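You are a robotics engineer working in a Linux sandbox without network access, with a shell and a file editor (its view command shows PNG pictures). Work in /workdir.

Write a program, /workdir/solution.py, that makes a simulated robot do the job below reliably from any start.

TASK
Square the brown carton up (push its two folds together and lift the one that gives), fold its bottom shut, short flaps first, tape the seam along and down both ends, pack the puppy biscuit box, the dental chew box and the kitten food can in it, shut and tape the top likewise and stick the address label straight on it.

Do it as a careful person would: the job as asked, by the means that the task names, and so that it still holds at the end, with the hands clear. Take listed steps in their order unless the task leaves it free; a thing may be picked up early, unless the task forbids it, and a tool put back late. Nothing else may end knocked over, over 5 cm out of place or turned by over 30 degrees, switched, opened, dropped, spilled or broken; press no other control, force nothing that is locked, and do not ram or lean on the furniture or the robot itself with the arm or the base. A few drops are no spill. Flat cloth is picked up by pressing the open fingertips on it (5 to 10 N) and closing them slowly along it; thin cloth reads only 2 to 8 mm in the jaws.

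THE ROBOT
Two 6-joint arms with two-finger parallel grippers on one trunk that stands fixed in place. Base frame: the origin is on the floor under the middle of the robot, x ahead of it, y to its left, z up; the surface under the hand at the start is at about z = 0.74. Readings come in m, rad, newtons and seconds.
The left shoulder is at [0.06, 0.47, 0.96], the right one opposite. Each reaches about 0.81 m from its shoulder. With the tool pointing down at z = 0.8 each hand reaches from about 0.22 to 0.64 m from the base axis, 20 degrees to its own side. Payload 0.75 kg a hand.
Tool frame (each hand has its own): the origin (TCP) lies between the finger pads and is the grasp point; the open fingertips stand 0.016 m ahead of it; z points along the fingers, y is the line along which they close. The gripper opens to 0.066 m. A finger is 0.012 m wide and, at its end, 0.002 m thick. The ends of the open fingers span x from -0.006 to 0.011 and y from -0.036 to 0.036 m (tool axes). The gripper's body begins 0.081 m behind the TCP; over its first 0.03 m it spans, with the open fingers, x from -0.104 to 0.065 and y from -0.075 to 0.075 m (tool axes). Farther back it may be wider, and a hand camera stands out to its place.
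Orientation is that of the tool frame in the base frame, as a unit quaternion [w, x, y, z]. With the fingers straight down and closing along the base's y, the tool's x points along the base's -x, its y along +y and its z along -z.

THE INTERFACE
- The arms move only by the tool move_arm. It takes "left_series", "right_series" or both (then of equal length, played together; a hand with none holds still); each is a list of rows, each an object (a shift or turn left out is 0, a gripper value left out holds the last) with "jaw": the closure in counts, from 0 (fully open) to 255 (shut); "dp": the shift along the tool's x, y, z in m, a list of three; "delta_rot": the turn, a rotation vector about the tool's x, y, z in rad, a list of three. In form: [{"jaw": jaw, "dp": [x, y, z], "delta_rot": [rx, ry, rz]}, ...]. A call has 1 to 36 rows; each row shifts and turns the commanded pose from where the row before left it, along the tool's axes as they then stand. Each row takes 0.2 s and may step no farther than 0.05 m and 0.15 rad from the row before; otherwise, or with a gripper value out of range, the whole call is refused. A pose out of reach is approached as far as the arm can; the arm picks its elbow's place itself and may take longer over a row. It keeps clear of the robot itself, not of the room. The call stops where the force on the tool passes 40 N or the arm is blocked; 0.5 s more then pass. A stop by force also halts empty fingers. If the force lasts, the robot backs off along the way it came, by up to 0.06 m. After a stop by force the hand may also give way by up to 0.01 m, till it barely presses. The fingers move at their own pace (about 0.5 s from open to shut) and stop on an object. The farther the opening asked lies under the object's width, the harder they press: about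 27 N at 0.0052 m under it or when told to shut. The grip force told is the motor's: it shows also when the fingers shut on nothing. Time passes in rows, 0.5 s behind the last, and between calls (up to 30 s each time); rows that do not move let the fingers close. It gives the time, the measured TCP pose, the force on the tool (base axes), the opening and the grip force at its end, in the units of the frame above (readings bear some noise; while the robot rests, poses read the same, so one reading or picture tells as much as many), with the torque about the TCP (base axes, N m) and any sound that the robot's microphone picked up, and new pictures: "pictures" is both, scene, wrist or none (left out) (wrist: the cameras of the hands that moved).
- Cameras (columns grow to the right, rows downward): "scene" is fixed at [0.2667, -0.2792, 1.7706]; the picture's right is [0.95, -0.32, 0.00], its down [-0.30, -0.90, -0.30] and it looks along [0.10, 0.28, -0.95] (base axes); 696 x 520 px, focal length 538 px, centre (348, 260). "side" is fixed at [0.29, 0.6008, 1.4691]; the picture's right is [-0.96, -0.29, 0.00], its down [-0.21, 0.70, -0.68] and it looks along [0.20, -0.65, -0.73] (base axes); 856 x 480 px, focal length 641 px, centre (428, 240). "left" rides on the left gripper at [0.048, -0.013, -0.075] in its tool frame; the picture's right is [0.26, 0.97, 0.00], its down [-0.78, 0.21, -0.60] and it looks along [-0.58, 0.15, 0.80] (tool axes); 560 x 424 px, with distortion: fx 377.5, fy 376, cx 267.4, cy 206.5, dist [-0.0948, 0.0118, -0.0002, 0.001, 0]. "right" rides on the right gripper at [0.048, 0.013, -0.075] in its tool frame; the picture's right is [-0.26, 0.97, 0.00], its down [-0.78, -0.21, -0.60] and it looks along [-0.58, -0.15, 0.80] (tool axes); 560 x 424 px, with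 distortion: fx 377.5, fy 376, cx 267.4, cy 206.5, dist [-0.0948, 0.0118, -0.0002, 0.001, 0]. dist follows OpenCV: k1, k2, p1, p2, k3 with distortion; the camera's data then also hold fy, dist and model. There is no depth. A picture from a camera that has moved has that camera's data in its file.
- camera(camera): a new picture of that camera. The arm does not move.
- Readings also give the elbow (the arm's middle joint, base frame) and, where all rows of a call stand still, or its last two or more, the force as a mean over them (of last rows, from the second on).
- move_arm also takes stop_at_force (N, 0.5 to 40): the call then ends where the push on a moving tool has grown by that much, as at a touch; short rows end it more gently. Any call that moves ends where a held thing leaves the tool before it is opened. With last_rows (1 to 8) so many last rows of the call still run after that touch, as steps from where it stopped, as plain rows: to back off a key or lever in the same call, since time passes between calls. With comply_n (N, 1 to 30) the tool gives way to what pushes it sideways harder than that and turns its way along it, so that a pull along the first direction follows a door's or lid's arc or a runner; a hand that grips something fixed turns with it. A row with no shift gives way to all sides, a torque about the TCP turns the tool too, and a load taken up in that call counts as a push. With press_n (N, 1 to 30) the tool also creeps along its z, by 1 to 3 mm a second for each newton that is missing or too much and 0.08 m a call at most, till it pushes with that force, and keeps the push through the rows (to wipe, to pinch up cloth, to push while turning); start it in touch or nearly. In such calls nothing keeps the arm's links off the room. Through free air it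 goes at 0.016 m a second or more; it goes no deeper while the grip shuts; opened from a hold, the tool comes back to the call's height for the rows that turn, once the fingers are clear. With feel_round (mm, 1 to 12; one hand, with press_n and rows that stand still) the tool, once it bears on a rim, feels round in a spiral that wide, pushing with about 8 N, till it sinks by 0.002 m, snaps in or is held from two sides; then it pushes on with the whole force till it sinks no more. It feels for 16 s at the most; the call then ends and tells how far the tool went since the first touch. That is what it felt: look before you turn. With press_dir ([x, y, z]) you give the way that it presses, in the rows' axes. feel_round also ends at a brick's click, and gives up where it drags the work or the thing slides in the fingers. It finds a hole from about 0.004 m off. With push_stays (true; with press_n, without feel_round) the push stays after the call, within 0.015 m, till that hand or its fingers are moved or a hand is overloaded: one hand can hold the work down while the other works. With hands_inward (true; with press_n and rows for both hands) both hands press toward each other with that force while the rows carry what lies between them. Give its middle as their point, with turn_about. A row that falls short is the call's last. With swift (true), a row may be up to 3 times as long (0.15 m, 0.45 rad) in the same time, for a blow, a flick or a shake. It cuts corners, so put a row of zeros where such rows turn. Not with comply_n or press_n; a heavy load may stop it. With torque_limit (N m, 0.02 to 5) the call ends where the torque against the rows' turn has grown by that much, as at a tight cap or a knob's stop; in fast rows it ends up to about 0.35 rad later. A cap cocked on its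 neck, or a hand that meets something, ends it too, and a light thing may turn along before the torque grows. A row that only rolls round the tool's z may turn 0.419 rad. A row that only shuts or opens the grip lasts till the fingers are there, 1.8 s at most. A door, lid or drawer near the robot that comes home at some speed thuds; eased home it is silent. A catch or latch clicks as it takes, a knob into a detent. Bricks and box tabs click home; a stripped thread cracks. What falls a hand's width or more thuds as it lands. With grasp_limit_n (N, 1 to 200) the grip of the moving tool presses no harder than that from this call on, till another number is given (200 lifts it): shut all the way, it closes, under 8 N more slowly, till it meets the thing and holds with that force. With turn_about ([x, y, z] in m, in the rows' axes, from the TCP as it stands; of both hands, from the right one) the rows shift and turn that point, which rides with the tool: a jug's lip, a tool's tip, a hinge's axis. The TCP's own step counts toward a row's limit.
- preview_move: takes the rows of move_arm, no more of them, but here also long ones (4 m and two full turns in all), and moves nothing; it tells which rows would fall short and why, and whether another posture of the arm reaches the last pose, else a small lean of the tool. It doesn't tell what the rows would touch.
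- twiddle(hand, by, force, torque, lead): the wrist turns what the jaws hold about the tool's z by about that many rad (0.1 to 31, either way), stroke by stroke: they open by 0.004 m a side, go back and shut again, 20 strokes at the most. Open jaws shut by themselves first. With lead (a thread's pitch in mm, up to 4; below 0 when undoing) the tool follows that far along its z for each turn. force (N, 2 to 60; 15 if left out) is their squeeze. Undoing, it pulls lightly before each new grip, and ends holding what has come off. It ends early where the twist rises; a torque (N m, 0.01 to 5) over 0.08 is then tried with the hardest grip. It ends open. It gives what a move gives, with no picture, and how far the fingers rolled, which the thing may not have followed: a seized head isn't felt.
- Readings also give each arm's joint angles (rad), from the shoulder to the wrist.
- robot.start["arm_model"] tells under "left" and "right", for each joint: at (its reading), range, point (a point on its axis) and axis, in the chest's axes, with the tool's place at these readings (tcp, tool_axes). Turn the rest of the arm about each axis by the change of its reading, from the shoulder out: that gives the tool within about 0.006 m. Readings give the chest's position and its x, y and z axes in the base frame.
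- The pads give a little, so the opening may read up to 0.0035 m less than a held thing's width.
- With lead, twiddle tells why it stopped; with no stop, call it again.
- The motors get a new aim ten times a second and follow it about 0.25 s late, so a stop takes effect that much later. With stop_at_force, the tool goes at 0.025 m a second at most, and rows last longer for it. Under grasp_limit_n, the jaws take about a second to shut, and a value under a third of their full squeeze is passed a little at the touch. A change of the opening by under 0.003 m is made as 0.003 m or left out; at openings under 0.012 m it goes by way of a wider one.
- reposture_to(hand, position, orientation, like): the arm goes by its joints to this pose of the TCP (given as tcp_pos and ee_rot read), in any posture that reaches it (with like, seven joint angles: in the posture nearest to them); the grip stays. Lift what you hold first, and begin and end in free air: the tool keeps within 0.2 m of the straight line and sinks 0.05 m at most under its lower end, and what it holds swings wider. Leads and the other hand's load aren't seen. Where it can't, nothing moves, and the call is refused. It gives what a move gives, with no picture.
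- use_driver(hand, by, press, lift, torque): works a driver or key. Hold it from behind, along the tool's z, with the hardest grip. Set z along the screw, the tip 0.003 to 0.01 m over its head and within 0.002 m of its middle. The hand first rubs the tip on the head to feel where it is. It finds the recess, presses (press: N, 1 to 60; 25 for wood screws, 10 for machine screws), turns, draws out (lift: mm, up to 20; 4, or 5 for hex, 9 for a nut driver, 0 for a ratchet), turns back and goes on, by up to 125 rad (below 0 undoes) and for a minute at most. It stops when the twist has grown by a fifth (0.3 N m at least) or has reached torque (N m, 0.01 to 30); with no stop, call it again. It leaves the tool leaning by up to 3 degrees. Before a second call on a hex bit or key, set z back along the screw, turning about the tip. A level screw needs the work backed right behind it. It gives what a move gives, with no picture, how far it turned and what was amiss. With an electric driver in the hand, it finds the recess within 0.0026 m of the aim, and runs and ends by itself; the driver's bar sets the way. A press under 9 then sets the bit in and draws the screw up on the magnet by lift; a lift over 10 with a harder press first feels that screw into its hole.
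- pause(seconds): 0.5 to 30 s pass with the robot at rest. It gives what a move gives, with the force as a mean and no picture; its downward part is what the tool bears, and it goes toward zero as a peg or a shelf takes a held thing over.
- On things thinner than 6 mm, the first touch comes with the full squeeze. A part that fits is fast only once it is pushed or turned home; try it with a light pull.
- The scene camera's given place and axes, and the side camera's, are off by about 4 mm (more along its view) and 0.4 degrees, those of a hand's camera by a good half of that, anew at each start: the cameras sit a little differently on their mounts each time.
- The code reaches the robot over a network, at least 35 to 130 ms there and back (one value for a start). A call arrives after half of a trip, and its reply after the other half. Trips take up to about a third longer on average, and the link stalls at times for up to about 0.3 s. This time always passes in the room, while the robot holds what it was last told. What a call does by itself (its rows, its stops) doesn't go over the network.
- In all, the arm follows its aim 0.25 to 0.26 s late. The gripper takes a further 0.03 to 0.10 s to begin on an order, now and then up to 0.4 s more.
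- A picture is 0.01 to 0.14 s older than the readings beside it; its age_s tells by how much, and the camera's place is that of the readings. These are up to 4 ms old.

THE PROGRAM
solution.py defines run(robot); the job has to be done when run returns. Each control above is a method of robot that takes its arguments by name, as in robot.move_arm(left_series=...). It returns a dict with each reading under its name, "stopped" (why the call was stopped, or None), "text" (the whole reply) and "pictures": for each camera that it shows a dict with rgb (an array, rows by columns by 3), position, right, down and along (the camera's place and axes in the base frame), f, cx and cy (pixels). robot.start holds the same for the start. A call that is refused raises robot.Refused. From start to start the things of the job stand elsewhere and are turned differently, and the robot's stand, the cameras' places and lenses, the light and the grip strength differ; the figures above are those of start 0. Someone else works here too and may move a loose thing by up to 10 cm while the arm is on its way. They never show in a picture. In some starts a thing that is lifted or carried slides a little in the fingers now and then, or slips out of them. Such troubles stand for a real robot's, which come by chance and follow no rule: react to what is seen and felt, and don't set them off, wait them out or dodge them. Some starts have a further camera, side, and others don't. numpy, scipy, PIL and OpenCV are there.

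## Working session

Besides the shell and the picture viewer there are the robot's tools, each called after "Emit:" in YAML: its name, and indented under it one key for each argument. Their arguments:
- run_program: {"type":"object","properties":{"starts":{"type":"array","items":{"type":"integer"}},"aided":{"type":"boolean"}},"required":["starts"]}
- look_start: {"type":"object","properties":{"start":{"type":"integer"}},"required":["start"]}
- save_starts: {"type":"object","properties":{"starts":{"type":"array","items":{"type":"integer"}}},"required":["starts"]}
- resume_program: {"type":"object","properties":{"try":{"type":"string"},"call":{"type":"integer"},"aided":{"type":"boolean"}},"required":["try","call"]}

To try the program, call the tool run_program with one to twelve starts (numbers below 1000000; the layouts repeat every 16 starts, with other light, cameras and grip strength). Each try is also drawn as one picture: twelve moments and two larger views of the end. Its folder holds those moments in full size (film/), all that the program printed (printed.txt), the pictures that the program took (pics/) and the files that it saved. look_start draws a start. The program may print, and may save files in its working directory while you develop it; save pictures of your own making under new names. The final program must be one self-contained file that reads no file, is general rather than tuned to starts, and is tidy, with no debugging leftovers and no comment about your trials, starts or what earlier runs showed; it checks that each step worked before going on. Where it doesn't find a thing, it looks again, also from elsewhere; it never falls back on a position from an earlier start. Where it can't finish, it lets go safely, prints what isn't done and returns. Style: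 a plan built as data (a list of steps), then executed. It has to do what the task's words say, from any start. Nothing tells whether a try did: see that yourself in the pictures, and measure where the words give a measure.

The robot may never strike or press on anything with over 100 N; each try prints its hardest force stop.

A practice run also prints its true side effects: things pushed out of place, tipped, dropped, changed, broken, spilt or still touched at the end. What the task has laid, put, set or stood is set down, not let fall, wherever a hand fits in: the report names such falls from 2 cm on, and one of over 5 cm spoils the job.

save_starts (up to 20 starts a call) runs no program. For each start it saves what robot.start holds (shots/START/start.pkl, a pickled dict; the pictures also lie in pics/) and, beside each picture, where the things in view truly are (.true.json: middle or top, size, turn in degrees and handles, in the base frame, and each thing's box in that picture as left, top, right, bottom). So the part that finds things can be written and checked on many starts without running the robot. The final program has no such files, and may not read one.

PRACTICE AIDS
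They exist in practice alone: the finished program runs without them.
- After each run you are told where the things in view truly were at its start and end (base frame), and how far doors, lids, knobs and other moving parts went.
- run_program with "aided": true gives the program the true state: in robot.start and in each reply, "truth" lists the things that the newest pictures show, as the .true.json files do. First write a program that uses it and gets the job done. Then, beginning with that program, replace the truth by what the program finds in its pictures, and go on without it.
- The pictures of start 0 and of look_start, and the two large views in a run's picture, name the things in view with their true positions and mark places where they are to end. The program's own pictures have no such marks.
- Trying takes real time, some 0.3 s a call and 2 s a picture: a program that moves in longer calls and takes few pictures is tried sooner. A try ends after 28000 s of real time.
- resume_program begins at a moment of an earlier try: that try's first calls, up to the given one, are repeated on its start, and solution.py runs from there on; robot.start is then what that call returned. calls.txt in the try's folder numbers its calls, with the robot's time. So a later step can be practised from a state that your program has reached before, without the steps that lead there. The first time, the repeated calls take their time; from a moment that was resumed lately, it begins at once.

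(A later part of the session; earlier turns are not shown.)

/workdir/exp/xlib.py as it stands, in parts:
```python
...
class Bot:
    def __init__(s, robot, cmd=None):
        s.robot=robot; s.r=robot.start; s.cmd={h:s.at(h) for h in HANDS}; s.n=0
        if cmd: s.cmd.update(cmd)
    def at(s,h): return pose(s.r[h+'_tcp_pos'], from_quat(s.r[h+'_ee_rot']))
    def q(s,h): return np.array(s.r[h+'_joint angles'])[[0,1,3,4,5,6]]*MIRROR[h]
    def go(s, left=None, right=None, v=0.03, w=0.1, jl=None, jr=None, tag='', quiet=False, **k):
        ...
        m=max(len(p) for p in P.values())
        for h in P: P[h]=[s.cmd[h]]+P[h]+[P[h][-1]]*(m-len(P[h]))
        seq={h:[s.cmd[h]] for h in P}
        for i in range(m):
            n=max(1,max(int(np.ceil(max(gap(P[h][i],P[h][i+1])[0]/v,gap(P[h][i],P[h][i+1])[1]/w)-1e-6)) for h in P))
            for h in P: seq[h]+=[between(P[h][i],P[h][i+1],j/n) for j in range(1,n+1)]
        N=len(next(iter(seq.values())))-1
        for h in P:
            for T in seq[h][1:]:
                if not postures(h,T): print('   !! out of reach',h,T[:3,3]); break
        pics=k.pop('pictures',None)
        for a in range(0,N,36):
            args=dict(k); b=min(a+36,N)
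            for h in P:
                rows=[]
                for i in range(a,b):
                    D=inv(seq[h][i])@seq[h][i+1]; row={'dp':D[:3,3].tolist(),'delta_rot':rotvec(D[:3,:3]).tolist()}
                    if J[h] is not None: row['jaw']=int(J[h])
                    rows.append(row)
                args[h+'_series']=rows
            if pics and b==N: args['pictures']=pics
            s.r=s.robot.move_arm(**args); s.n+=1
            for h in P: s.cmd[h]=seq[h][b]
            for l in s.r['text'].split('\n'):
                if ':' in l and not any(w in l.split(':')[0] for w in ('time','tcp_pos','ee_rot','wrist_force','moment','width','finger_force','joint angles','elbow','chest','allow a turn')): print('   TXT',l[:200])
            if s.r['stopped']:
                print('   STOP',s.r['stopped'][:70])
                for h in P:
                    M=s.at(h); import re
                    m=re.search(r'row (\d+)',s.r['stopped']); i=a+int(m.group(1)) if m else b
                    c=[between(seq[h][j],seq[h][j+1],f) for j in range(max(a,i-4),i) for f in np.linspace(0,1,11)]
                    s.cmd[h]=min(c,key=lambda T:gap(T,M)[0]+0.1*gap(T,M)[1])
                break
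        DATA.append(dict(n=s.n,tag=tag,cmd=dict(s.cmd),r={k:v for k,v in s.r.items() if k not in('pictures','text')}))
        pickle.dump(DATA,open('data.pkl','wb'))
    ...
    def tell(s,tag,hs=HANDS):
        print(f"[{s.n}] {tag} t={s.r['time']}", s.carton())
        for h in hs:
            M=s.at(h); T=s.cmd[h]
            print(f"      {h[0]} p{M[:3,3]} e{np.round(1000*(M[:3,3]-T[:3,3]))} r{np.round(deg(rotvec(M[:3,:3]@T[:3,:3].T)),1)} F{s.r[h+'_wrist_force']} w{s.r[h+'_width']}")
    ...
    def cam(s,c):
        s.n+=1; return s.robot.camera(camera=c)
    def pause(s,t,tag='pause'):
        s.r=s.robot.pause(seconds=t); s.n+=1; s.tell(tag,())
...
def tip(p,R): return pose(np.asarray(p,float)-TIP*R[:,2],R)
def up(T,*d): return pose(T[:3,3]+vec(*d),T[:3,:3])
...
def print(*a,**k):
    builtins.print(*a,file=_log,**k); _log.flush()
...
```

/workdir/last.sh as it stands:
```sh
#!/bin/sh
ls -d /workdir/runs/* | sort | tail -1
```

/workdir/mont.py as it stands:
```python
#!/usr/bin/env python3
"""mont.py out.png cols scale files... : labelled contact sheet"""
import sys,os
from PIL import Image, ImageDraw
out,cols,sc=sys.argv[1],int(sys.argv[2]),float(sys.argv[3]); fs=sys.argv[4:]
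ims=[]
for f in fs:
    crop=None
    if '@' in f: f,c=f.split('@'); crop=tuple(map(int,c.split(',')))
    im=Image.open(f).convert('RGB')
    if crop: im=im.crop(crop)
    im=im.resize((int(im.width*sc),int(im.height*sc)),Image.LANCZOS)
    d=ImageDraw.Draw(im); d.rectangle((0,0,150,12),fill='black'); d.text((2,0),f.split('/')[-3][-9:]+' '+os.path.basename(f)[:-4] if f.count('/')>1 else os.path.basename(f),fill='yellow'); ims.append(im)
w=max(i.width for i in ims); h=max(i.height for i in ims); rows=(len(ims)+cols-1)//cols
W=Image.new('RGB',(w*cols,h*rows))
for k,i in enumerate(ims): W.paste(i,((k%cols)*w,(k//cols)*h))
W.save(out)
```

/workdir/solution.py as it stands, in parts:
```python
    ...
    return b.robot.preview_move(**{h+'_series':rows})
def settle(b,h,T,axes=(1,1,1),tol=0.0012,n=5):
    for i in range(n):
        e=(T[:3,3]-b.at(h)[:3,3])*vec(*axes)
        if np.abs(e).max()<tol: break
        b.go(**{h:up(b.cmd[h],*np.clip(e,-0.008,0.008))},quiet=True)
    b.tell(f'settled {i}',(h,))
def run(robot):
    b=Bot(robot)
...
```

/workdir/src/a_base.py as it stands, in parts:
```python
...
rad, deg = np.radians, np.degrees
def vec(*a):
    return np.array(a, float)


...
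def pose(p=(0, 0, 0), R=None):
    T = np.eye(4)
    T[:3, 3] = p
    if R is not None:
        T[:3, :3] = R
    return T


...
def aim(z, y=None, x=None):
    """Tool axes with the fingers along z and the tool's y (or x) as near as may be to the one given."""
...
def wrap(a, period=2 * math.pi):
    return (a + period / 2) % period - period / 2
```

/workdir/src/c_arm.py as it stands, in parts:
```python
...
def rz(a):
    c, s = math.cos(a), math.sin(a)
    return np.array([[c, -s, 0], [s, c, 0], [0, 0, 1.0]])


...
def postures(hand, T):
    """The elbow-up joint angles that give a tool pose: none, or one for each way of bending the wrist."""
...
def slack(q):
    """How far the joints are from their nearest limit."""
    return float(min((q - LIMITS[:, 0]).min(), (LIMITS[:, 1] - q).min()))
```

```bash
cd /workdir; R=$(./last.sh); cat $R/log.txt; ls $R/pics $R/film
```

```text
[1]  t=3.2 C[0.46, -0.113, 0.742] yaw-90.0 tilt0 bw=178 lw=2 
      l p[ 0.302 -0.078  0.814] e[2. 5. 0.] r[ 0.5 -0.   0.8] F[-1.7, 4.1, 0.6] w0.0
      r p[ 0.42  -0.417  0.84 ] e[0. 5. 4.] r[ 1.1  0.  -0.1] F[0.5, 0.1, 0.7] w0.0
   TXT stopped in row 6 (left hand): the force on the tool changed by as much as was asked; the commanded pose now lies on the row's line, as far along as the tool got
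   STOP stopped in row 6 (left hand): the force on the tool changed by as much
[3] ltouch t=6.3 C[0.46, -0.113, 0.742] yaw-90.0 tilt0 bw=178 lw=2 
      l p[ 0.304 -0.082  0.757] e[4. 1. 0.] r[ 0.  -0.6  0.1] F[2.2, -0.2, 1.0] w0.0
   TXT stopped in row 9 (right hand): the force on the tool changed by as much as was asked; the commanded pose now lies on the row's line, as far along as the tool got
   STOP stopped in row 9 (right hand): the force on the tool changed by as muc
[4] rtouch t=8.7 C[0.46, -0.113, 0.742] yaw-90.0 tilt0 bw=178 lw=2 
      r p[ 0.423 -0.416  0.755] e[ 3.  5. -0.] r[ 1.1 -0.4 -0.4] F[0.8, -0.4, 5.5] w0.0
[5] lift t=9.5 C[0.46, -0.113, 0.742] yaw-90.0 tilt0 bw=178 lw=2 
      l p[ 0.303 -0.08   0.757] e[ 3.  4. -9.] r[0.6 0.1 0.7] F[1.1, -3.2, -1.6] w0.0
      r p[ 0.421 -0.416  0.758] e[ 1.  5. -4.] r[ 1.1  0.  -0.1] F[1.6, 0.8, -2.4] w0.0
[6] settled 1 t=10.3 C[0.46, -0.113, 0.742] yaw-90.0 tilt0 bw=178 lw=2 
      l p[ 0.302 -0.08   0.762] e[  3.   4. -10.] r[0.9 0.1 0.6] F[0.8, -3.4, -3.2] w0.0
[11] settled 4 t=14.8 C[0.46, -0.113, 0.742] yaw-90.0 tilt0 bw=178 lw=2 
      l p[ 0.312 -0.082  0.764] e[2. 2. 5.] r[ 0.  -0.4  0.1] F[-0.3, 2.0, 1.7] w0.0
[12] settled 0 t=16.1 C[0.465, -0.113, 0.742] yaw-92.0 tilt0 bw=178 lw=2 
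      l p[ 0.321 -0.082  0.762] e[-1.  1.  2.] r[-0.1 -0.1  0.4] F[-2.7, 3.3, 1.1] w0.0
[13] settled 0 t=17.3 C[0.474, -0.114, 0.742] yaw-95.0 tilt0 bw=178 lw=2 
      l p[ 0.332 -0.082  0.763] e[-1.  1.  3.] r[-0.1 -0.1  0.2] F[-0.7, 3.4, 1.1] w0.0
[14] pin t=19.3 C[0.481, -0.123, 0.742] yaw-95.0 tilt0 bw=178 lw=2 
      l p[ 0.338 -0.092  0.759] e[ 5. -8. 25.] r[-2.  -1.4 -0.3] F[-3.9, 7.5, 16.1] w0.0
   TXT stopped in row 5 (right hand): the force on the tool changed by as much as was asked; the commanded pose now lies on the row's line, as far along as the tool got
   STOP stopped in row 5 (right hand): the force on the tool changed by as muc
[16] fold t=21.1 C[0.481, -0.123, 0.742] yaw-95.0 tilt0 bw=178 lw=2 
      r p[ 0.419 -0.413  0.759] e[-1. -0. -3.] r[ 0.8  0.5 -1.2] F[0.4, 0.4, -0.1] w0.0
[17] arc 8 t=22.4 C[0.481, -0.123, 0.742] yaw-95.0 tilt0 bw=178 lw=2 
      r p[ 0.416 -0.408  0.772] e[-4. -1. -8.] r[ 0.9  1.2 -1.2] F[-0.3, -0.2, -3.0] w0.0
[18] arc 16 t=23.6 C[0.481, -0.123, 0.742] yaw-95.0 tilt0 bw=178 lw=2 
      r p[ 0.414 -0.405  0.794] e[ -6.  -3. -10.] r[ 0.8  1.4 -1.2] F[-0.8, -0.6, -2.0] w0.0
[19] arc 30 t=25.6 C[0.481, -0.123, 0.742] yaw-95.0 tilt0 bw=178 lw=2 
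      r p[ 0.416 -0.389  0.831] e[ -4.  -3. -11.] r[ 0.7  1.6 -1.2] F[-0.4, -0.7, -2.0] w0.0
[20] arc 45 t=27.4 C[0.481, -0.123, 0.742] yaw-95.0 tilt0 bw=178 lw=2 
      r p[ 0.418 -0.363  0.866] e[ -2.  -4. -11.] r[ 0.5  1.5 -1.1] F[0.3, -0.1, -2.0] w0.0
/workdir/runs/012_start0/film:
00_0s.png
01_6s.png
02_6s.png
03_12s.png
04_17s.png
05_17s.png
06_22s.png
07_22s.png
08_27s.png
09_28s.png
10_28s.png
11_28s.png

/workdir/runs/012_start0/pics:
000_left.json
000_left.png
000_right.json
000_right.png
000_scene.json
000_scene.png
000_side.json
000_side.png
017_left.json
017_left.png
018_side.json
018_side.png
026_side.json
026_side.png
027_scene.json
027_scene.png
```

```bash
cd /workdir; R=$(./last.sh); ./mont.py v/m.png 2 0.8 $R/pics/026_side.png $R/pics/027_scene.png $R/pics/017_left.png $R/film/07_22s.png
```

```text
(no output)
```

View /workdir/v/m.png

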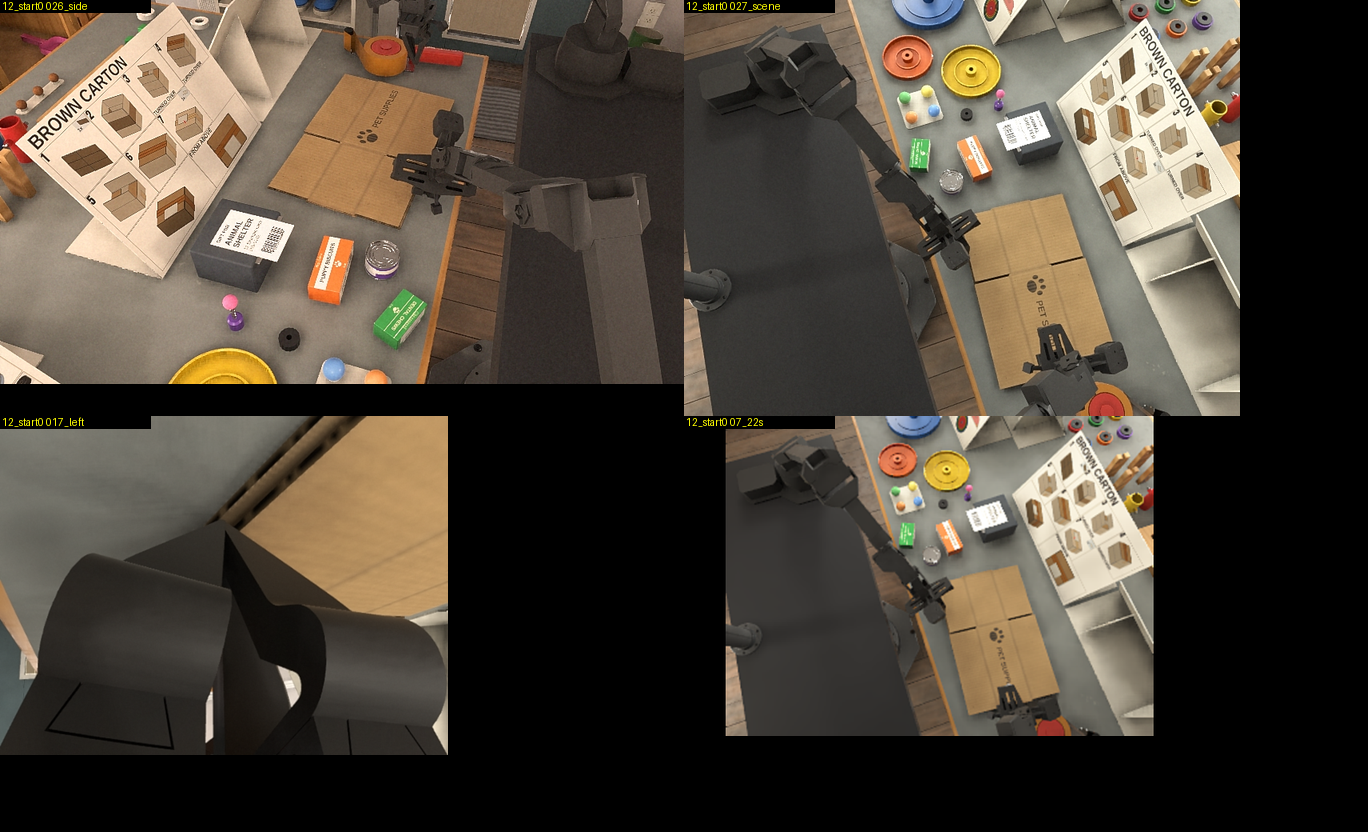

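```bash
cd /workdir; cat > mk.sh <<'EOF'
#!/bin/sh
# mk.sh exp [run call]
cd /workdir; cat src/a_base.py src/b_cam.py src/c_arm.py > solution.py
python3 - "$2" "$3" >> solution.py <<'PY'
import sys,pickle,glob
if sys.argv[1]:
    d=pickle.load(open(glob.glob('runs/%03d_*'%int(sys.argv[1]))[0]+'/data.pkl','rb'))
    e=[e for e in d if e['n']<=int(sys.argv[2])][-1]
    print('CMD0={'+','.join(f"'{h}':np.array({T.tolist()})" for h,T in e['cmd'].items())+'}; N0=%s'%sys.argv[2])
else: print('CMD0=None; N0=0')
PY
cat exp/xlib.py exp/$1.py >> solution.py; python3 -m py_compile solution.py
EOF
python3 - <<'EOF'
s=open('/workdir/exp/xlib.py').read()
s=s.replace("s.n=0\n        if cmd: s.cmd.update(cmd)","s.n=N0\n        if CMD0: s.cmd.update(CMD0)")
s+='''
def settle(b,h,T,axes=(1,1,1),tol=0.0012,n=5):
    for i in range(n):
        e=(T[:3,3]-b.at(h)[:3,3])*vec(*axes)
        if np.abs(e).max()<tol: break
        b.go(**{h:up(b.cmd[h],*np.clip(e,-0.008,0.008))},quiet=True)
'''
s=s.replace("print('   TXT',l[:200])","\n                    if not l.startswith('stopped in row'): print('   TXT',l[:200])")
open('/workdir/exp/xlib.py','w').write(s)
EOF
cat runs/012_start0/calls.txt | cut -c1-100 | sed -n 12,20p
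cat > exp/e12.py <<'EOF'
def run(robot):
    b=Bot(robot)
    b.go(right=up(b.cmd['right'],0,0.016,0),v=0.004,tag='push')
    T0=b.cmd['right']
    for t in (8,16,30,45):
        b.go(right=up(T0,0,0.17*(1-math.cos(rad(t))),0.17*(math.sin(rad(t))-0.035)),v=0.008,tag=f'arc {t}')
    b.cam('side'); b.cam('scene')
EOF
./mk.sh e12 12 16
```

```text
12 16.1 s move_arm
13 17.3 s move_arm
14 19.3 s move_arm
15 19.4 s camera
16 21.1 s move_arm
17 22.4 s move_arm
18 23.6 s move_arm
19 25.6 s move_arm
20 27.4 s move_arm
```

Emit:
resume_program:
  try: "012_start0"
  call: 16
  aided: true

```text
start 0: the program ran to its end; ended at 29 s after 7 calls; force stops 0; side effects: none; picture: runs/013_start0/film.png
truly, at the start (base frame, m): brown carton middle [0.46, -0.113, 0.742], turned -90.0 degrees; puppy biscuit box middle [0.445, 0.137, 0.759], turned -86.0 degrees; brown carton inside top [0.415, -0.113, 0.828], turned -90.0 degrees; dental chew box middle [0.316, 0.192, 0.756], turned 68.0 degrees; kitten food can middle [0.369, 0.095, 0.759], turned -88.0 degrees; address label middle [0.575, 0.147, 0.815], turned -90.0 degrees; brown carton left bottom flap middle [0.37, -0.077, 0.749], turned to 0.0 degrees (shut 90.0, open 0.0); brown carton front bottom flap middle [0.366, -0.113, 0.742], turned to 0.0 degrees (shut 90.0, open 0.0); brown carton left wall middle [0.46, -0.077, 0.749], turned to 2.0 degrees (shut 90.0, open 0.0); orange ball middle [0.327, 0.301, 0.762], turned -90.0 degrees; brown carton back bottom flap middle [0.366, -0.282, 0.752], turned to 0.0 degrees (shut 90.0, open 0.0); blue ball middle [0.389, 0.301, 0.762], turned -90.0 degrees; brown carton back wall middle [0.46, -0.282, 0.752], turned to 178.0 degrees (shut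 90.0, open 0.0); brown carton left top flap middle [0.55, -0.077, 0.749], turned to 0.0 degrees (shut 90.0, open 0.0); brown carton front top flap middle [0.554, -0.113, 0.742], turned to 0.0 degrees (shut 90.0, open 0.0); thumb nut middle [0.47, 0.27, 0.747], turned -90.0 degrees
truly, at the end (base frame, m): brown carton middle [0.483, -0.111, 0.742], turned -97.0 degrees; puppy biscuit box middle [0.445, 0.137, 0.759], turned -86.0 degrees; brown carton inside top [0.439, -0.106, 0.828], turned -97.0 degrees; dental chew box middle [0.316, 0.192, 0.756], turned 68.0 degrees; kitten food can middle [0.369, 0.095, 0.759], turned -88.0 degrees; address label middle [0.575, 0.147, 0.815], turned -90.0 degrees; brown carton front bottom flap middle [0.39, -0.1, 0.742], turned to 0.0 degrees (shut 90.0, open 0.0); brown carton left bottom flap middle [0.398, -0.065, 0.748], turned to 0.3 degrees (shut 90.0, open 0.0); brown carton back wall middle [0.463, -0.28, 0.752], turned to 178.0 degrees (shut 90.0, open 0.0); brown carton left wall middle [0.487, -0.076, 0.749], turned to 2.0 degrees (shut 90.0, open 0.0); brown carton back bottom flap middle [0.37, -0.268, 0.752], turned to 0.0 degrees (shut 90.0, open 0.0); brown carton back top flap middle [0.556, -0.291, 0.752], turned to 0.0 degrees (shut 90.0, open 0.0); red tape gun middle [0.474, -0.515, 0.769], turned 5.0 degrees; brown carton left top flap middle [0.577, -0.087, 0.749], turned to 0.0 degrees (shut 90.0, open 0.0); brown carton front top flap middle [0.576, -0.122, 0.742], turned to 0.0 degrees (shut 90.0, open 0.0); label feeder middle [0.601, 0.147, 0.777], turned -90.0 degrees
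truly, parts that move: brown carton left bottom flap turns from 90 (shut) to 0 (open) degrees: 0 at the start, 0 to 0.3 on the way, 0.3 at the end; brown carton front bottom flap turns from 90 (shut) to 0 (open) degrees: 0 at the start, 0 to 0 on the way, 0 at the end; brown carton left wall turns from 90 (shut) to 0 (open) degrees: 2 at the start, 2 to 2 on the way, 2 at the end; brown carton back bottom flap turns from 90 (shut) to 0 (open) degrees: 0 at the start, 0 to 0 on the way, 0 at the end; brown carton back wall turns from 90 (shut) to 0 (open) degrees: 178 at the start, 178 to 178 on the way, 178 at the end; brown carton left top flap turns from 90 (shut) to 0 (open) degrees: 0 at the start, 0 to 0 on the way, 0 at the end; brown carton front top flap turns from 90 (shut) to 0 (open) degrees: 0 at the start, 0 to 0 on the way, 0 at the end; brown carton back top flap turns from 90 (shut) to 0 (open) degrees: 0 at the start, 0 to 0 on the way, 0 at the end
```

```bash
cd /workdir; R=$(./last.sh); cat $R/log.txt; ls $R/pics
```

```text
[17] push t=22.6 C[0.481, -0.122, 0.742] yaw-95.0 tilt0 bw=178 lw=2 
      r p[ 0.42  -0.412  0.759] e[ -0. -15.  -3.] r[ 0.6  0.5 -2.4] F[-0.5, -6.6, 1.5] w0.0
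[18] arc 8 t=23.8 C[0.483, -0.111, 0.742] yaw-97.0 tilt0 bw=178 lw=2 
      r p[ 0.414 -0.397  0.77 ] e[ -6.  -2. -10.] r[ 0.7  1.5 -1.1] F[0.2, -0.8, -1.6] w0.0
[19] arc 16 t=25.0 C[0.483, -0.111, 0.742] yaw-97.0 tilt0 bw=178 lw=2 
      r p[ 0.414 -0.394  0.793] e[ -6.  -3. -10.] r[ 0.7  1.6 -1.2] F[-0.1, -0.8, -2.9] w0.0
[20] arc 30 t=26.9 C[0.483, -0.111, 0.742] yaw-97.0 tilt0 bw=178 lw=2 
      r p[ 0.416 -0.378  0.831] e[ -4.  -4. -10.] r[ 0.6  1.7 -1.2] F[-0.7, -0.6, -1.3] w0.0
[21] arc 45 t=28.7 C[0.483, -0.111, 0.742] yaw-97.0 tilt0 bw=178 lw=2 
      r p[ 0.418 -0.351  0.866] e[ -2.  -4. -11.] r[ 0.5  1.7 -1.1] F[-0.3, -0.2, -1.6] w0.0
028_side.json
028_side.png
029_scene.json
029_scene.png
```

```bash
cd /workdir; python3 - <<'EOF'
s=open('/workdir/exp/xlib.py').read()
s=s.replace("""o+=''.join(w[0] for w in n.split()[2:])+f"={t['now']:.0f} \"""","""o+=''.join(w[0] for w in n.split()[2:])+f"={t['now']:.1f} \"""")
open('/workdir/exp/xlib.py','w').write(s)
EOF
cat > exp/e13.py <<'EOF'
def run(robot):
    b=Bot(robot)
    a=rad(30); RR=aim([math.sin(a),0.25,-math.cos(a)],y=X); y0=-0.255
    RR=min([RR,RR@rz(math.pi)],key=lambda R:R[1,0]*-1)
    RL=aim([0.0,-0.75,-1],y=X); RL=min([RL,RL@rz(math.pi)],key=lambda R:R[2,0])
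    b.go(left=tip([0.47,-0.07,0.80],RL),jl=60,right=tip([0.31,y0,0.80],RR),jr=255,w=0.14)
    b.go(left=tip([0.47,-0.07,0.765],RL),right=tip([0.305,y0,0.752],RR),v=0.02,tag='low')
    b.go(left=up(b.cmd['left'],0,0,-0.04),v=0.004,stop_at_force=5,quiet=True)
    b.go(left=up(b.cmd['left'],0,0.006,-0.028),v=0.007,tag='pin')
    b.go(right=up(b.cmd['right'],0,0,-0.04),v=0.004,stop_at_force=4,tag='touch')
    T=b.at('right')
    b.go(right=up(b.cmd['right'],0.0,0,0.006),tag='lift'); settle(b,'right',up(T,0,0,0.002),(0,0,1))
    b.go(right=up(b.cmd['right'],0.04,0,0),v=0.004,stop_at_force=5,tag='edge')
    T0=b.cmd['right']
    for t in (0,10,20,35,50):
        b.go(right=up(T0,0.007+0.085*(1-math.cos(rad(t))),0,0.085*math.sin(rad(t))),v=0.005,tag=f'arc {t}')
    b.cam('side'); b.cam('scene')
EOF
./mk.sh e13
```

```text
(no output)
```

Emit:
run_program:
  starts: [0]
  aided: true

```text
start 0: the program ran to its end; ended at 21 s after 15 calls; force stops 0; side effects: wj carton left is still touched; picture: runs/014_start0/film.png
truly, at the start (base frame, m): brown carton middle [0.46, -0.113, 0.742], turned -90.0 degrees; puppy biscuit box middle [0.445, 0.137, 0.759], turned -86.0 degrees; brown carton inside top [0.415, -0.113, 0.828], turned -90.0 degrees; dental chew box middle [0.316, 0.192, 0.756], turned 68.0 degrees; kitten food can middle [0.369, 0.095, 0.759], turned -88.0 degrees; address label middle [0.575, 0.147, 0.815], turned -90.0 degrees; brown carton left bottom flap middle [0.37, -0.077, 0.749], turned to 0.0 degrees (shut 90.0, open 0.0); brown carton front bottom flap middle [0.366, -0.113, 0.742], turned to 0.0 degrees (shut 90.0, open 0.0); brown carton left wall middle [0.46, -0.077, 0.749], turned to 2.0 degrees (shut 90.0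, open 0.0); orange ball middle [0.327, 0.301, 0.762], turned -90.0 degrees; brown carton back bottom flap middle [0.366, -0.282, 0.752], turned to 0.0 degrees (shut 90.0, open 0.0); blue ball middle [0.389, 0.301, 0.762], turned -90.0 degrees; brown carton back wall middle [0.46, -0.282, 0.752], turned to 178.0 degrees (shut 90.0, open 0.0); brown carton left top flap middle [0.55, -0.077, 0.749], turned to 0.0 degrees (shut 90.0, open 0.0); brown carton front top flap middle [0.554, -0.113, 0.742], turned to 0.0 degrees (shut 90.0, open 0.0); thumb nut middle [0.47, 0.27, 0.747], turned -90.0 degrees
truly, at the end (base frame, m): brown carton middle [0.461, -0.114, 0.742], turned -90.0 degrees; puppy biscuit box middle [0.445, 0.137, 0.759], turned -86.0 degrees; brown carton inside top [0.416, -0.114, 0.828], turned -90.0 degrees; dental chew box middle [0.316, 0.192, 0.756], turned 68.0 degrees; kitten food can middle [0.369, 0.095, 0.759], turned -88.0 degrees; address label middle [0.575, 0.147, 0.815], turned -90.0 degrees; brown carton left wall middle [0.461, -0.079, 0.749], turned to 2.0 degrees (shut 90.0, open 0.0); brown carton left bottom flap middle [0.371, -0.078, 0.749], turned to 0.0 degrees (shut 90.0, open 0.0); brown carton left top flap middle [0.551, -0.079, 0.749], turned to 0.0 degrees (shut 90.0, open 0.0); brown carton front bottom flap middle [0.367, -0.113, 0.742], turned to 0.0 degrees (shut 90.0, open 0.0); brown carton front top flap middle [0.555, -0.114, 0.742], turned to 0.0 degrees (shut 90.0, open 0.0); brown carton back bottom flap middle [0.367, -0.283, 0.752], turned to 0.0 degrees (shut 90.0, open 0.0); brown carton back wall middle [0.46, -0.284, 0.752], turned to 178.0 degrees (shut 90.0, open 0.0); brown carton back top flap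 middle [0.554, -0.284, 0.752], turned to 0.0 degrees (shut 90.0, open 0.0); label feeder middle [0.601, 0.147, 0.777], turned -90.0 degrees; thumb nut middle [0.47, 0.27, 0.747], turned -90.0 degrees
truly, parts that move: brown carton left bottom flap turns from 90 (shut) to 0 (open) degrees: 0 at the start, 0 to 0 on the way, 0 at the end; brown carton front bottom flap turns from 90 (shut) to 0 (open) degrees: 0 at the start, 0 to 0 on the way, 0 at the end; brown carton left wall turns from 90 (shut) to 0 (open) degrees: 2 at the start, 2 to 2 on the way, 2 at the end; brown carton back bottom flap turns from 90 (shut) to 0 (open) degrees: 0 at the start, 0 to 0 on the way, 0 at the end; brown carton back wall turns from 90 (shut) to 0 (open) degrees: 178 at the start, 178 to 178 on the way, 178 at the end; brown carton left top flap turns from 90 (shut) to 0 (open) degrees: 0 at the start, 0 to 0 on the way, 0 at the end; brown carton front top flap turns from 90 (shut) to 0 (open) degrees: 0 at the start, 0 to 0 on the way, 0 at the end; brown carton back top flap turns from 90 (shut) to 0 (open) degrees: 0 at the start, 0 to 0 on the way, 0 at the end
```

```bash
cd /workdir; R=$(./last.sh); cat $R/log.txt; ./mont.py v/m.png 2 0.8 $(ls $R/pics/*_side.png | tail -1) $(ls $R/pics/*_scene.png | tail -1)
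```

```text
   TXT right hand out of reach, approached as far as the arm can: row 12 (row 12: joint 6 at its end (1 is at the shoulder); short by 0.011 m and 0.07 rad)
[1]  t=3.2 C[0.46, -0.113, 0.742] yaw-90.0 tilt0 bw=178.0 lw=2.0 
      l p[ 0.456 -0.047  0.829] e[-14.  14.  16.] r[2.6 2.6 6.8] F[-4.3, 4.2, 0.6] w0.0499
      r p[ 0.309 -0.237  0.844] e[ 7. 22. 30.] r[-3.4  1.  10.6] F[0.8, 0.5, 0.3] w0.0
   TXT right hand out of reach, approached as far as the arm can: row 1 (row 1: joint 6 at its end (1 is at the shoulder); short by 0.011 m and 0.017 rad)
[2] low t=4.1 C[0.46, -0.113, 0.742] yaw-90.0 tilt0 bw=178.0 lw=2.0 
      l p[ 0.458 -0.049  0.824] e[-12.  12.  46.] r[2.  2.  6.8] F[0.7, -0.3, 1.9] w0.0499
      r p[ 0.308 -0.237  0.838] e[11. 22. 72.] r[-3.4  1.7 11.2] F[-1.2, 0.2, -0.4] w0.0
[4] pin t=8.4 C[0.461, -0.114, 0.742] yaw-90.0 tilt0 bw=178.0 lw=2.0 
      l p[ 0.457 -0.043  0.765] e[-13.  11.  55.] r[1.3 1.6 6.5] F[-1.8, 1.7, 6.6] w0.0497
   TXT right hand out of reach, approached as far as the arm can: row 3 (row 3: joint 6 at its end (1 is at the shoulder); short by 0.006 m and 0.017 rad)
[5] touch t=9.6 C[0.461, -0.114, 0.742] yaw-90.0 tilt0 bw=178.0 lw=2.0 
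      r p[ 0.308 -0.238  0.831] e[ 11.  21. 105.] r[-3.4  2.3 11.3] F[0.0, 1.3, 0.4] w0.0
[6] lift t=10.4 C[0.461, -0.114, 0.742] yaw-90.0 tilt0 bw=178.0 lw=2.0 
      r p[ 0.306 -0.241  0.83 ] e[ 9. 18. 98.] r[-4.2  3.2 11.4] F[-0.1, 0.1, -1.4] w0.0
[8] edge t=13.9 C[0.461, -0.114, 0.742] yaw-90.0 tilt0 bw=178.0 lw=2.0 
      r p[ 0.344 -0.233  0.835] e[  6.  26. 101.] r[-3.7  2.9 11.4] F[-1.3, -1.2, 0.2] w0.0
[9] arc 0 t=14.9 C[0.461, -0.114, 0.742] yaw-90.0 tilt0 bw=178.0 lw=2.0 
      r p[ 0.351 -0.232  0.835] e[  6.  27. 100.] r[-3.7  2.8 11.3] F[-2.2, -1.0, 0.2] w0.0
[10] arc 10 t=16.1 C[0.461, -0.114, 0.742] yaw-90.0 tilt0 bw=178.0 lw=2.0 
      r p[ 0.351 -0.232  0.842] e[ 6. 27. 93.] r[-4.2  3.7 11.4] F[-0.4, 0.2, -2.3] w0.0
[11] arc 20 t=17.4 C[0.461, -0.114, 0.742] yaw-90.0 tilt0 bw=178.0 lw=2.0 
      r p[ 0.354 -0.23   0.856] e[ 5. 29. 92.] r[-4.3  3.8 11.3] F[-0.1, -0.9, -2.4] w0.0
[12] arc 35 t=19.0 C[0.461, -0.114, 0.742] yaw-90.0 tilt0 bw=178.0 lw=2.0 
      r p[ 0.365 -0.226  0.874] e[ 6. 33. 90.] r[-4.3  3.8 11.3] F[-0.9, 0.0, -2.9] w0.0
[13] arc 50 t=20.6 C[0.461, -0.114, 0.742] yaw-90.0 tilt0 bw=178.0 lw=2.0 
      r p[ 0.381 -0.222  0.89 ] e[ 7. 36. 91.] r[-4.   3.7 11.3] F[-1.6, -0.2, 0.0] w0.0
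```

View /workdir/v/m.png

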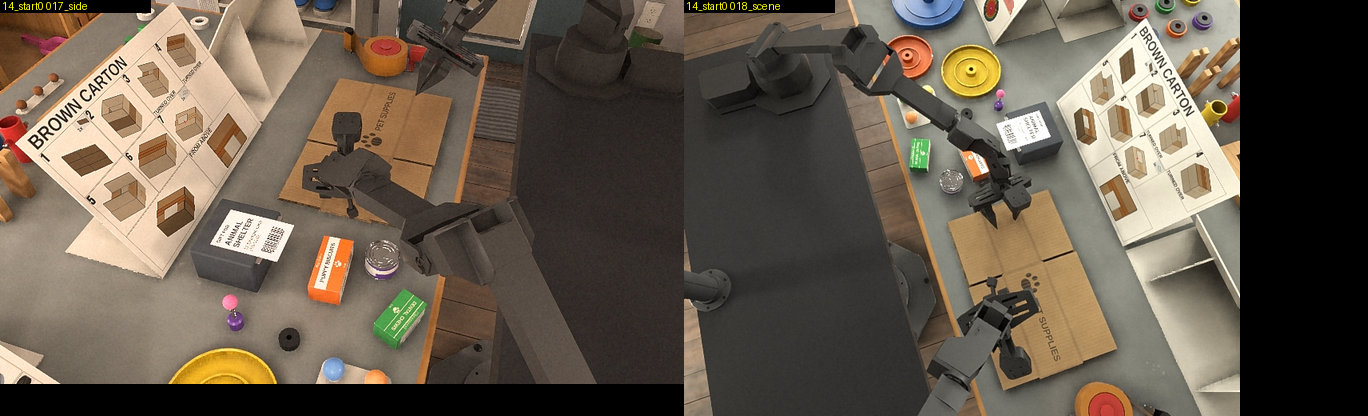

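```bash
cd /workdir; python3 - <<'EOF'
s=open('/workdir/exp/xlib.py').read()
s=s.replace("""            for T in seq[h][1:]:
                if not postures(h,T): print('   !! out of reach',h,T[:3,3]); break
""","""            q=s.q(h)
            for T in seq[h][1:]:
                c=postures(h,T)
                if not c: print('   !! out of reach',h,T[:3,3]); raise SystemExit
                q1=min(c,key=lambda a:np.abs(wrap(a-q)).sum()); q=q+wrap(q1-q)
                if slack(q)<0: print('   !! joint limit',h,T[:3,3],q); raise SystemExit
""")
s=s.replace("            if s.r['stopped']:\n","            if 'approached as far' in s.r['text']: print('   !! fell short'); s.tell(tag); raise SystemExit\n            if s.r['stopped']:\n")
s=s.replace("raise SystemExit","raise Halt()")
s=s.replace("DATA=[]","DATA=[]\nclass Halt(Exception): pass")
s+='''
def run(robot):
    try: main(Bot(robot))
    except Halt: print('HALT')
def roll(h,T,q0=None):
    "of the pose and its half-turn about the fingers, the one whose joints lie best"
    c=[(min([np.abs(q[3])+abs(q[5]) for q in postures(h,U) if slack(q)>0]+[99]),i,U) for i,U in enumerate((T,T@pose(R=rz(math.pi))))]
    return min(c)[2]
'''
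open('/workdir/exp/xlib.py','w').write(s)
s=open('/workdir/exp/e13.py').read()
s=s.replace("def run(robot):\n    b=Bot(robot)","def main(b):").replace("R[1,0]*-1","R[1,0]")
open('/workdir/exp/e13.py','w').write(s)
EOF
./mk.sh e13
```

```text
(no output)
```

Emit:
run_program:
  starts: [0]
  aided: true

```text
start 0: the program ran to its end; ended at 21 s after 14 calls; force stops 0; side effects: wj carton left is still touched; picture: runs/015_start0/film.png
truly, at the start (base frame, m): brown carton middle [0.46, -0.113, 0.742], turned -90.0 degrees; puppy biscuit box middle [0.445, 0.137, 0.759], turned -86.0 degrees; brown carton inside top [0.415, -0.113, 0.828], turned -90.0 degrees; dental chew box middle [0.316, 0.192, 0.756], turned 68.0 degrees; kitten food can middle [0.369, 0.095, 0.759], turned -88.0 degrees; address label middle [0.575, 0.147, 0.815], turned -90.0 degrees; brown carton left bottom flap middle [0.37, -0.077, 0.749], turned to 0.0 degrees (shut 90.0, open 0.0); brown carton front bottom flap middle [0.366, -0.113, 0.742], turned to 0.0 degrees (shut 90.0, open 0.0); brown carton left wall middle [0.46, -0.077, 0.749], turned to 2.0 degrees (shut 90.0, open 0.0); orange ball middle [0.327, 0.301, 0.762], turned -90.0 degrees; brown carton back bottom flap middle [0.366, -0.282, 0.752], turned to 0.0 degrees (shut 90.0, open 0.0); blue ball middle [0.389, 0.301, 0.762], turned -90.0 degrees; brown carton back wall middle [0.46, -0.282, 0.752], turned to 178.0 degrees (shut 90.0, open 0.0); brown carton left top flap middle [0.55, -0.077, 0.749], turned to 0.0 degrees (shut 90.0, open 0.0); brown carton front top flap middle [0.554, -0.113, 0.742], turned to 0.0 degrees (shut 90.0, open 0.0); thumb nut middle [0.47, 0.27, 0.747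], turned -90.0 degrees
truly, at the end (base frame, m): brown carton middle [0.475, -0.117, 0.742], turned -86.0 degrees; puppy biscuit box middle [0.445, 0.137, 0.759], turned -86.0 degrees; brown carton inside top [0.431, -0.12, 0.828], turned -86.0 degrees; dental chew box middle [0.316, 0.192, 0.756], turned 68.0 degrees; kitten food can middle [0.369, 0.095, 0.759], turned -88.0 degrees; address label middle [0.575, 0.147, 0.815], turned -90.0 degrees; brown carton left wall middle [0.473, -0.082, 0.749], turned to 2.0 degrees (shut 90.0, open 0.0); brown carton back bottom flap middle [0.395, -0.294, 0.751], turned to 0.2 degrees (shut 90.0, open 0.0); brown carton left top flap middle [0.562, -0.075, 0.749], turned to 0.0 degrees (shut 90.0, open 0.0); brown carton left bottom flap middle [0.383, -0.089, 0.749], turned to 0.0 degrees (shut 90.0, open 0.0); brown carton front top flap middle [0.569, -0.11, 0.742], turned to 0.0 degrees (shut 90.0, open 0.0); brown carton front bottom flap middle [0.382, -0.124, 0.742], turned to 0.0 degrees (shut 90.0, open 0.0); brown carton back wall middle [0.489, -0.286, 0.752], turned to 178.0 degrees (shut 90.0, open 0.0); brown carton back top flap middle [0.582, -0.279, 0.752], turned to 0.0 degrees (shut 90.0, open 0.0); label feeder middle [0.601, 0.147, 0.777], turned -90.0 degrees; red tape gun middle [0.474, -0.515, 0.769], turned 5.0 degrees
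truly, parts that move: brown carton left bottom flap turns from 90 (shut) to 0 (open) degrees: 0 at the start, 0 to 0 on the way, 0 at the end; brown carton front bottom flap turns from 90 (shut) to 0 (open) degrees: 0 at the start, 0 to 0 on the way, 0 at the end; brown carton left wall turns from 90 (shut) to 0 (open) degrees: 2 at the start, 2 to 2 on the way, 2 at the end; brown carton back bottom flap turns from 90 (shut) to 0 (open) degrees: 0 at the start, 0 to 0.2 on the way, 0.2 at the end; brown carton back wall turns from 90 (shut) to 0 (open) degrees: 178 at the start, 178 to 178 on the way, 178 at the end; brown carton left top flap turns from 90 (shut) to 0 (open) degrees: 0 at the start, 0 to 0 on the way, 0 at the end; brown carton front top flap turns from 90 (shut) to 0 (open) degrees: 0 at the start, 0 to 0 on the way, 0 at the end; brown carton back top flap turns from 90 (shut) to 0 (open) degrees: 0 at the start, 0 to 0 on the way, 0 at the end
```

```bash
cd /workdir; R=$(./last.sh); cat $R/log.txt; ./mont.py v/m.png 2 0.8 $(ls $R/pics/*_side.png | tail -1) $(ls $R/pics/*_scene.png | tail -1)
```

```text
[1]  t=3.4 C[0.46, -0.113, 0.742] yaw-90.0 tilt0 bw=178.0 lw=2.0 
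      l p[ 0.467 -0.064  0.813] e[-3. -3. -0.] r[ 0.4  0.4 -0.2] F[-5.3, 4.8, 0.8] w0.0499
      r p[ 0.304 -0.252  0.821] e[2. 7. 7.] r[ 1.2 -0.8  0.1] F[0.5, 0.4, 0.5] w0.0
[2] low t=4.6 C[0.46, -0.113, 0.742] yaw-90.0 tilt0 bw=178.0 lw=2.0 
      l p[ 0.468 -0.063  0.78 ] e[-2. -3.  2.] r[ 0.2  0.2 -0.2] F[-2.3, 2.6, 1.9] w0.0499
      r p[ 0.301 -0.254  0.771] e[4. 5. 6.] r[ 1.1 -0.6 -0.5] F[0.2, 0.1, 0.6] w0.0
   STOP stopped in row 7 (left hand): the force on the tool changed by as much
[4] pin t=8.2 C[0.464, -0.116, 0.742] yaw-91.0 tilt0 bw=178.0 lw=2.0 
      l p[ 0.472 -0.065  0.764] e[  2. -11.  27.] r[-1.7 -0.9 -0.3] F[-2.2, 2.7, 11.1] w0.0494
   STOP stopped in row 6 (right hand): the force on the tool changed by as muc
[5] touch t=10.0 C[0.464, -0.117, 0.742] yaw-91.0 tilt0 bw=178.0 lw=2.0 
      r p[ 0.3   -0.255  0.758] e[3. 4. 0.] r[ 0.9 -0.7 -0.4] F[-2.0, -1.2, 4.0] w0.0
[6] lift t=10.8 C[0.464, -0.117, 0.742] yaw-91.0 tilt0 bw=178.0 lw=2.0 
      r p[ 0.298 -0.255  0.76 ] e[ 1.  4. -4.] r[ 0.6 -0.2  0.1] F[0.0, 0.9, -2.7] w0.0
[7] edge t=13.4 C[0.471, -0.117, 0.742] yaw-87.0 tilt0 bw=178.0 lw=2.0 
      r p[ 0.337 -0.254  0.765] e[-1.  5.  2.] r[ 1.2 -0.2 -0.2] F[-2.4, -1.1, 2.3] w0.0
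[8] arc 0 t=14.4 C[0.475, -0.117, 0.742] yaw-86.0 tilt0 bw=178.0 lw=2.0 
      r p[ 0.344 -0.254  0.764] e[0. 5. 1.] r[ 1.2 -0.3 -0.2] F[-1.1, -1.2, 1.6] w0.0
[9] arc 10 t=15.7 C[0.475, -0.117, 0.742] yaw-86.0 tilt0 bw=178.0 lw=2.0 
      r p[ 0.345 -0.255  0.774] e[-0.  3. -5.] r[ 0.6  0.3 -0.1] F[0.5, -0.1, -2.6] w0.0
[10] arc 20 t=17.2 C[0.475, -0.117, 0.742] yaw-86.0 tilt0 bw=178.0 lw=2.0 
      r p[ 0.347 -0.257  0.787] e[-2.  2. -5.] r[ 0.6  0.4 -0.2] F[-1.2, 0.4, -1.8] w0.0
[11] arc 35 t=18.8 C[0.475, -0.117, 0.742] yaw-86.0 tilt0 bw=178.0 lw=2.0 
      r p[ 0.356 -0.256  0.806] e[-3.  3. -6.] r[ 0.5  0.5 -0. ] F[0.0, 0.2, -2.0] w0.0
[12] arc 50 t=20.4 C[0.475, -0.117, 0.742] yaw-86.0 tilt0 bw=178.0 lw=2.0 
      r p[ 0.371 -0.257  0.822] e[-4.  2. -6.] r[ 0.5  0.4 -0. ] F[-0.2, 0.5, -0.3] w0.0
```

View /workdir/v/m.png

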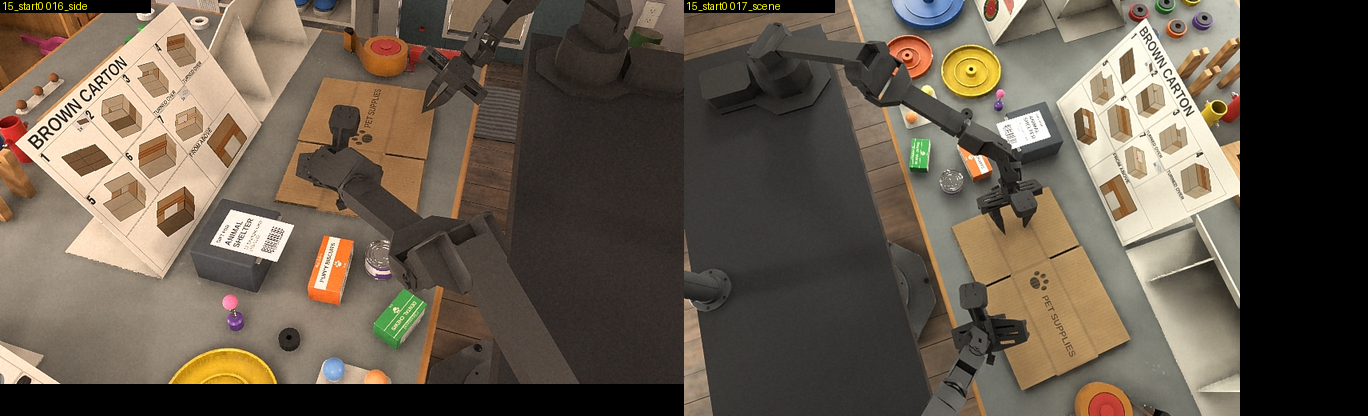

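```bash
cd /workdir; cat > exp/e14.py <<'EOF'
def main(b):
    RR=aim([0.05,0.1,-1],y=Y); RL=aim([0.1,0.0,-1],y=Y)
    b.go(left=tip([0.342,0.03,0.80],RL),jl=255,right=tip([0.345,-0.25,0.80],RR),jr=60,w=0.14)
    b.go(left=tip([0.342,0.03,0.755],RL),right=tip([0.345,-0.25,0.765],RR),v=0.02,tag='low')
    b.go(right=up(b.cmd['right'],0,0,-0.04),v=0.004,stop_at_force=5,quiet=True)
    b.go(right=up(b.cmd['right'],0,0.0,-0.022),v=0.007,tag='pin')
    b.go(left=up(b.cmd['left'],0,0,-0.04),v=0.004,stop_at_force=4,tag='touch')
    T=b.at('left')
    b.go(left=up(b.cmd['left'],0.0,0,0.007),tag='lift'); settle(b,'left',up(T,0,0,0.001),(0,0,1))
    b.go(left=up(b.cmd['left'],0,-0.04,0),v=0.004,stop_at_force=5,tag='edge')
    T0=b.cmd['left']
    for t in (0,10,20,35,50,70):
        b.go(left=up(T0,0.072*(1-math.cos(rad(t))),-0.018,0.072*math.sin(rad(t))),right=b.cmd['right'],v=0.005,tag=f'arc {t}')
    b.cam('side'); b.cam('scene')
    b.go(left=up(b.cmd['left'],0,0.035,0),v=0.01,tag='off'); b.pause(3); b.pause(20)
EOF
./mk.sh e14
```

```text
(no output)
```

Emit:
run_program:
  starts: [0]
  aided: true

```text
start 0: the program ran to its end; ended at 48 s after 18 calls; force stops 1, the hardest at 46 N; side effects: wj carton back bottom is still touched; picture: runs/016_start0/film.png
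truly, at the start (base frame, m): brown carton middle [0.46, -0.113, 0.742], turned -90.0 degrees; puppy biscuit box middle [0.445, 0.137, 0.759], turned -86.0 degrees; brown carton inside top [0.415, -0.113, 0.828], turned -90.0 degrees; dental chew box middle [0.316, 0.192, 0.756], turned 68.0 degrees; kitten food can middle [0.369, 0.095, 0.759], turned -88.0 degrees; address label middle [0.575, 0.147, 0.815], turned -90.0 degrees; brown carton left bottom flap middle [0.37, -0.077, 0.749], turned to 0.0 degrees (shut 90.0, open 0.0); brown carton front bottom flap middle [0.366, -0.113, 0.742], turned to 0.0 degrees (shut 90.0, open 0.0); brown carton left wall middle [0.46, -0.077, 0.749], turned to 2.0 degrees (shut 90.0, open 0.0); orange ball middle [0.327, 0.301, 0.762], turned -90.0 degrees; brown carton back bottom flap middle [0.366, -0.282, 0.752], turned to 0.0 degrees (shut 90.0, open 0.0); blue ball middle [0.389, 0.301, 0.762], turned -90.0 degrees; brown carton back wall middle [0.46, -0.282, 0.752], turned to 178.0 degrees (shut 90.0, open 0.0); brown carton left top flap middle [0.55, -0.077, 0.749], turned to 0.0 degrees (shut 90.0, open 0.0); brown carton front top flap middle [0.554, -0.113, 0.742], turned to 0.0 degrees (shut 90.0, open 0.0); thumb nut middle [0.47, 0.27, 0.747], turned -90.0 degrees
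truly, at the end (base frame, m): brown carton middle [0.468, -0.121, 0.745], turned -91.0 degrees; puppy biscuit box middle [0.445, 0.137, 0.759], turned -86.0 degrees; brown carton inside top [0.423, -0.122, 0.831], turned -91.0 degrees; dental chew box middle [0.316, 0.192, 0.756], turned 68.0 degrees; kitten food can middle [0.369, 0.095, 0.759], turned -88.0 degrees; address label middle [0.575, 0.147, 0.815], turned -90.0 degrees; brown carton back bottom flap middle [0.37, -0.289, 0.75], turned to 0.4 degrees (shut 90.0, open 0.0); brown carton back wall middle [0.463, -0.291, 0.75], turned to 178.0 degrees (shut 90.0, open 0.0); brown carton front bottom flap middle [0.374, -0.119, 0.745], turned to -0.0 degrees (shut 90.0, open 0.0); brown carton left bottom flap middle [0.379, -0.084, 0.753], turned to -0.7 degrees (shut 90.0, open 0.0); brown carton left wall middle [0.469, -0.086, 0.752], turned to 2.0 degrees (shut 90.0, open 0.0); brown carton back top flap middle [0.557, -0.293, 0.75], turned to 0.0 degrees (shut 90.0, open 0.0); brown carton left top flap middle [0.559, -0.088, 0.752], turned to -0.0 degrees (shut 90.0, open 0.0); brown carton front top flap middle [0.562, -0.123, 0.745], turned to 0.0 degrees (shut 90.0, open 0.0); label feeder middle [0.601, 0.147, 0.777], turned -90.0 degrees; thumb nut middle [0.47, 0.27, 0.747], turned -90.0 degrees
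truly, parts that move: brown carton left bottom flap turns from 90 (shut) to 0 (open) degrees: 0 at the start, -0.7 to 0.4 on the way, -0.7 at the end; brown carton front bottom flap turns from 90 (shut) to 0 (open) degrees: 0 at the start, 0 to 0 on the way, -0 at the end; brown carton left wall turns from 90 (shut) to 0 (open) degrees: 2 at the start, 2 to 2 on the way, 2 at the end; brown carton back bottom flap turns from 90 (shut) to 0 (open) degrees: 0 at the start, 0 to 0.4 on the way, 0.4 at the end; brown carton back wall turns from 90 (shut) to 0 (open) degrees: 178 at the start, 178 to 178 on the way, 178 at the end; brown carton left top flap turns from 90 (shut) to 0 (open) degrees: 0 at the start, 0 to 0 on the way, -0 at the end; brown carton front top flap turns from 90 (shut) to 0 (open) degrees: 0 at the start, 0 to 0 on the way, 0 at the end; brown carton back top flap turns from 90 (shut) to 0 (open) degrees: 0 at the start, 0 to 0 on the way, 0 at the end
```

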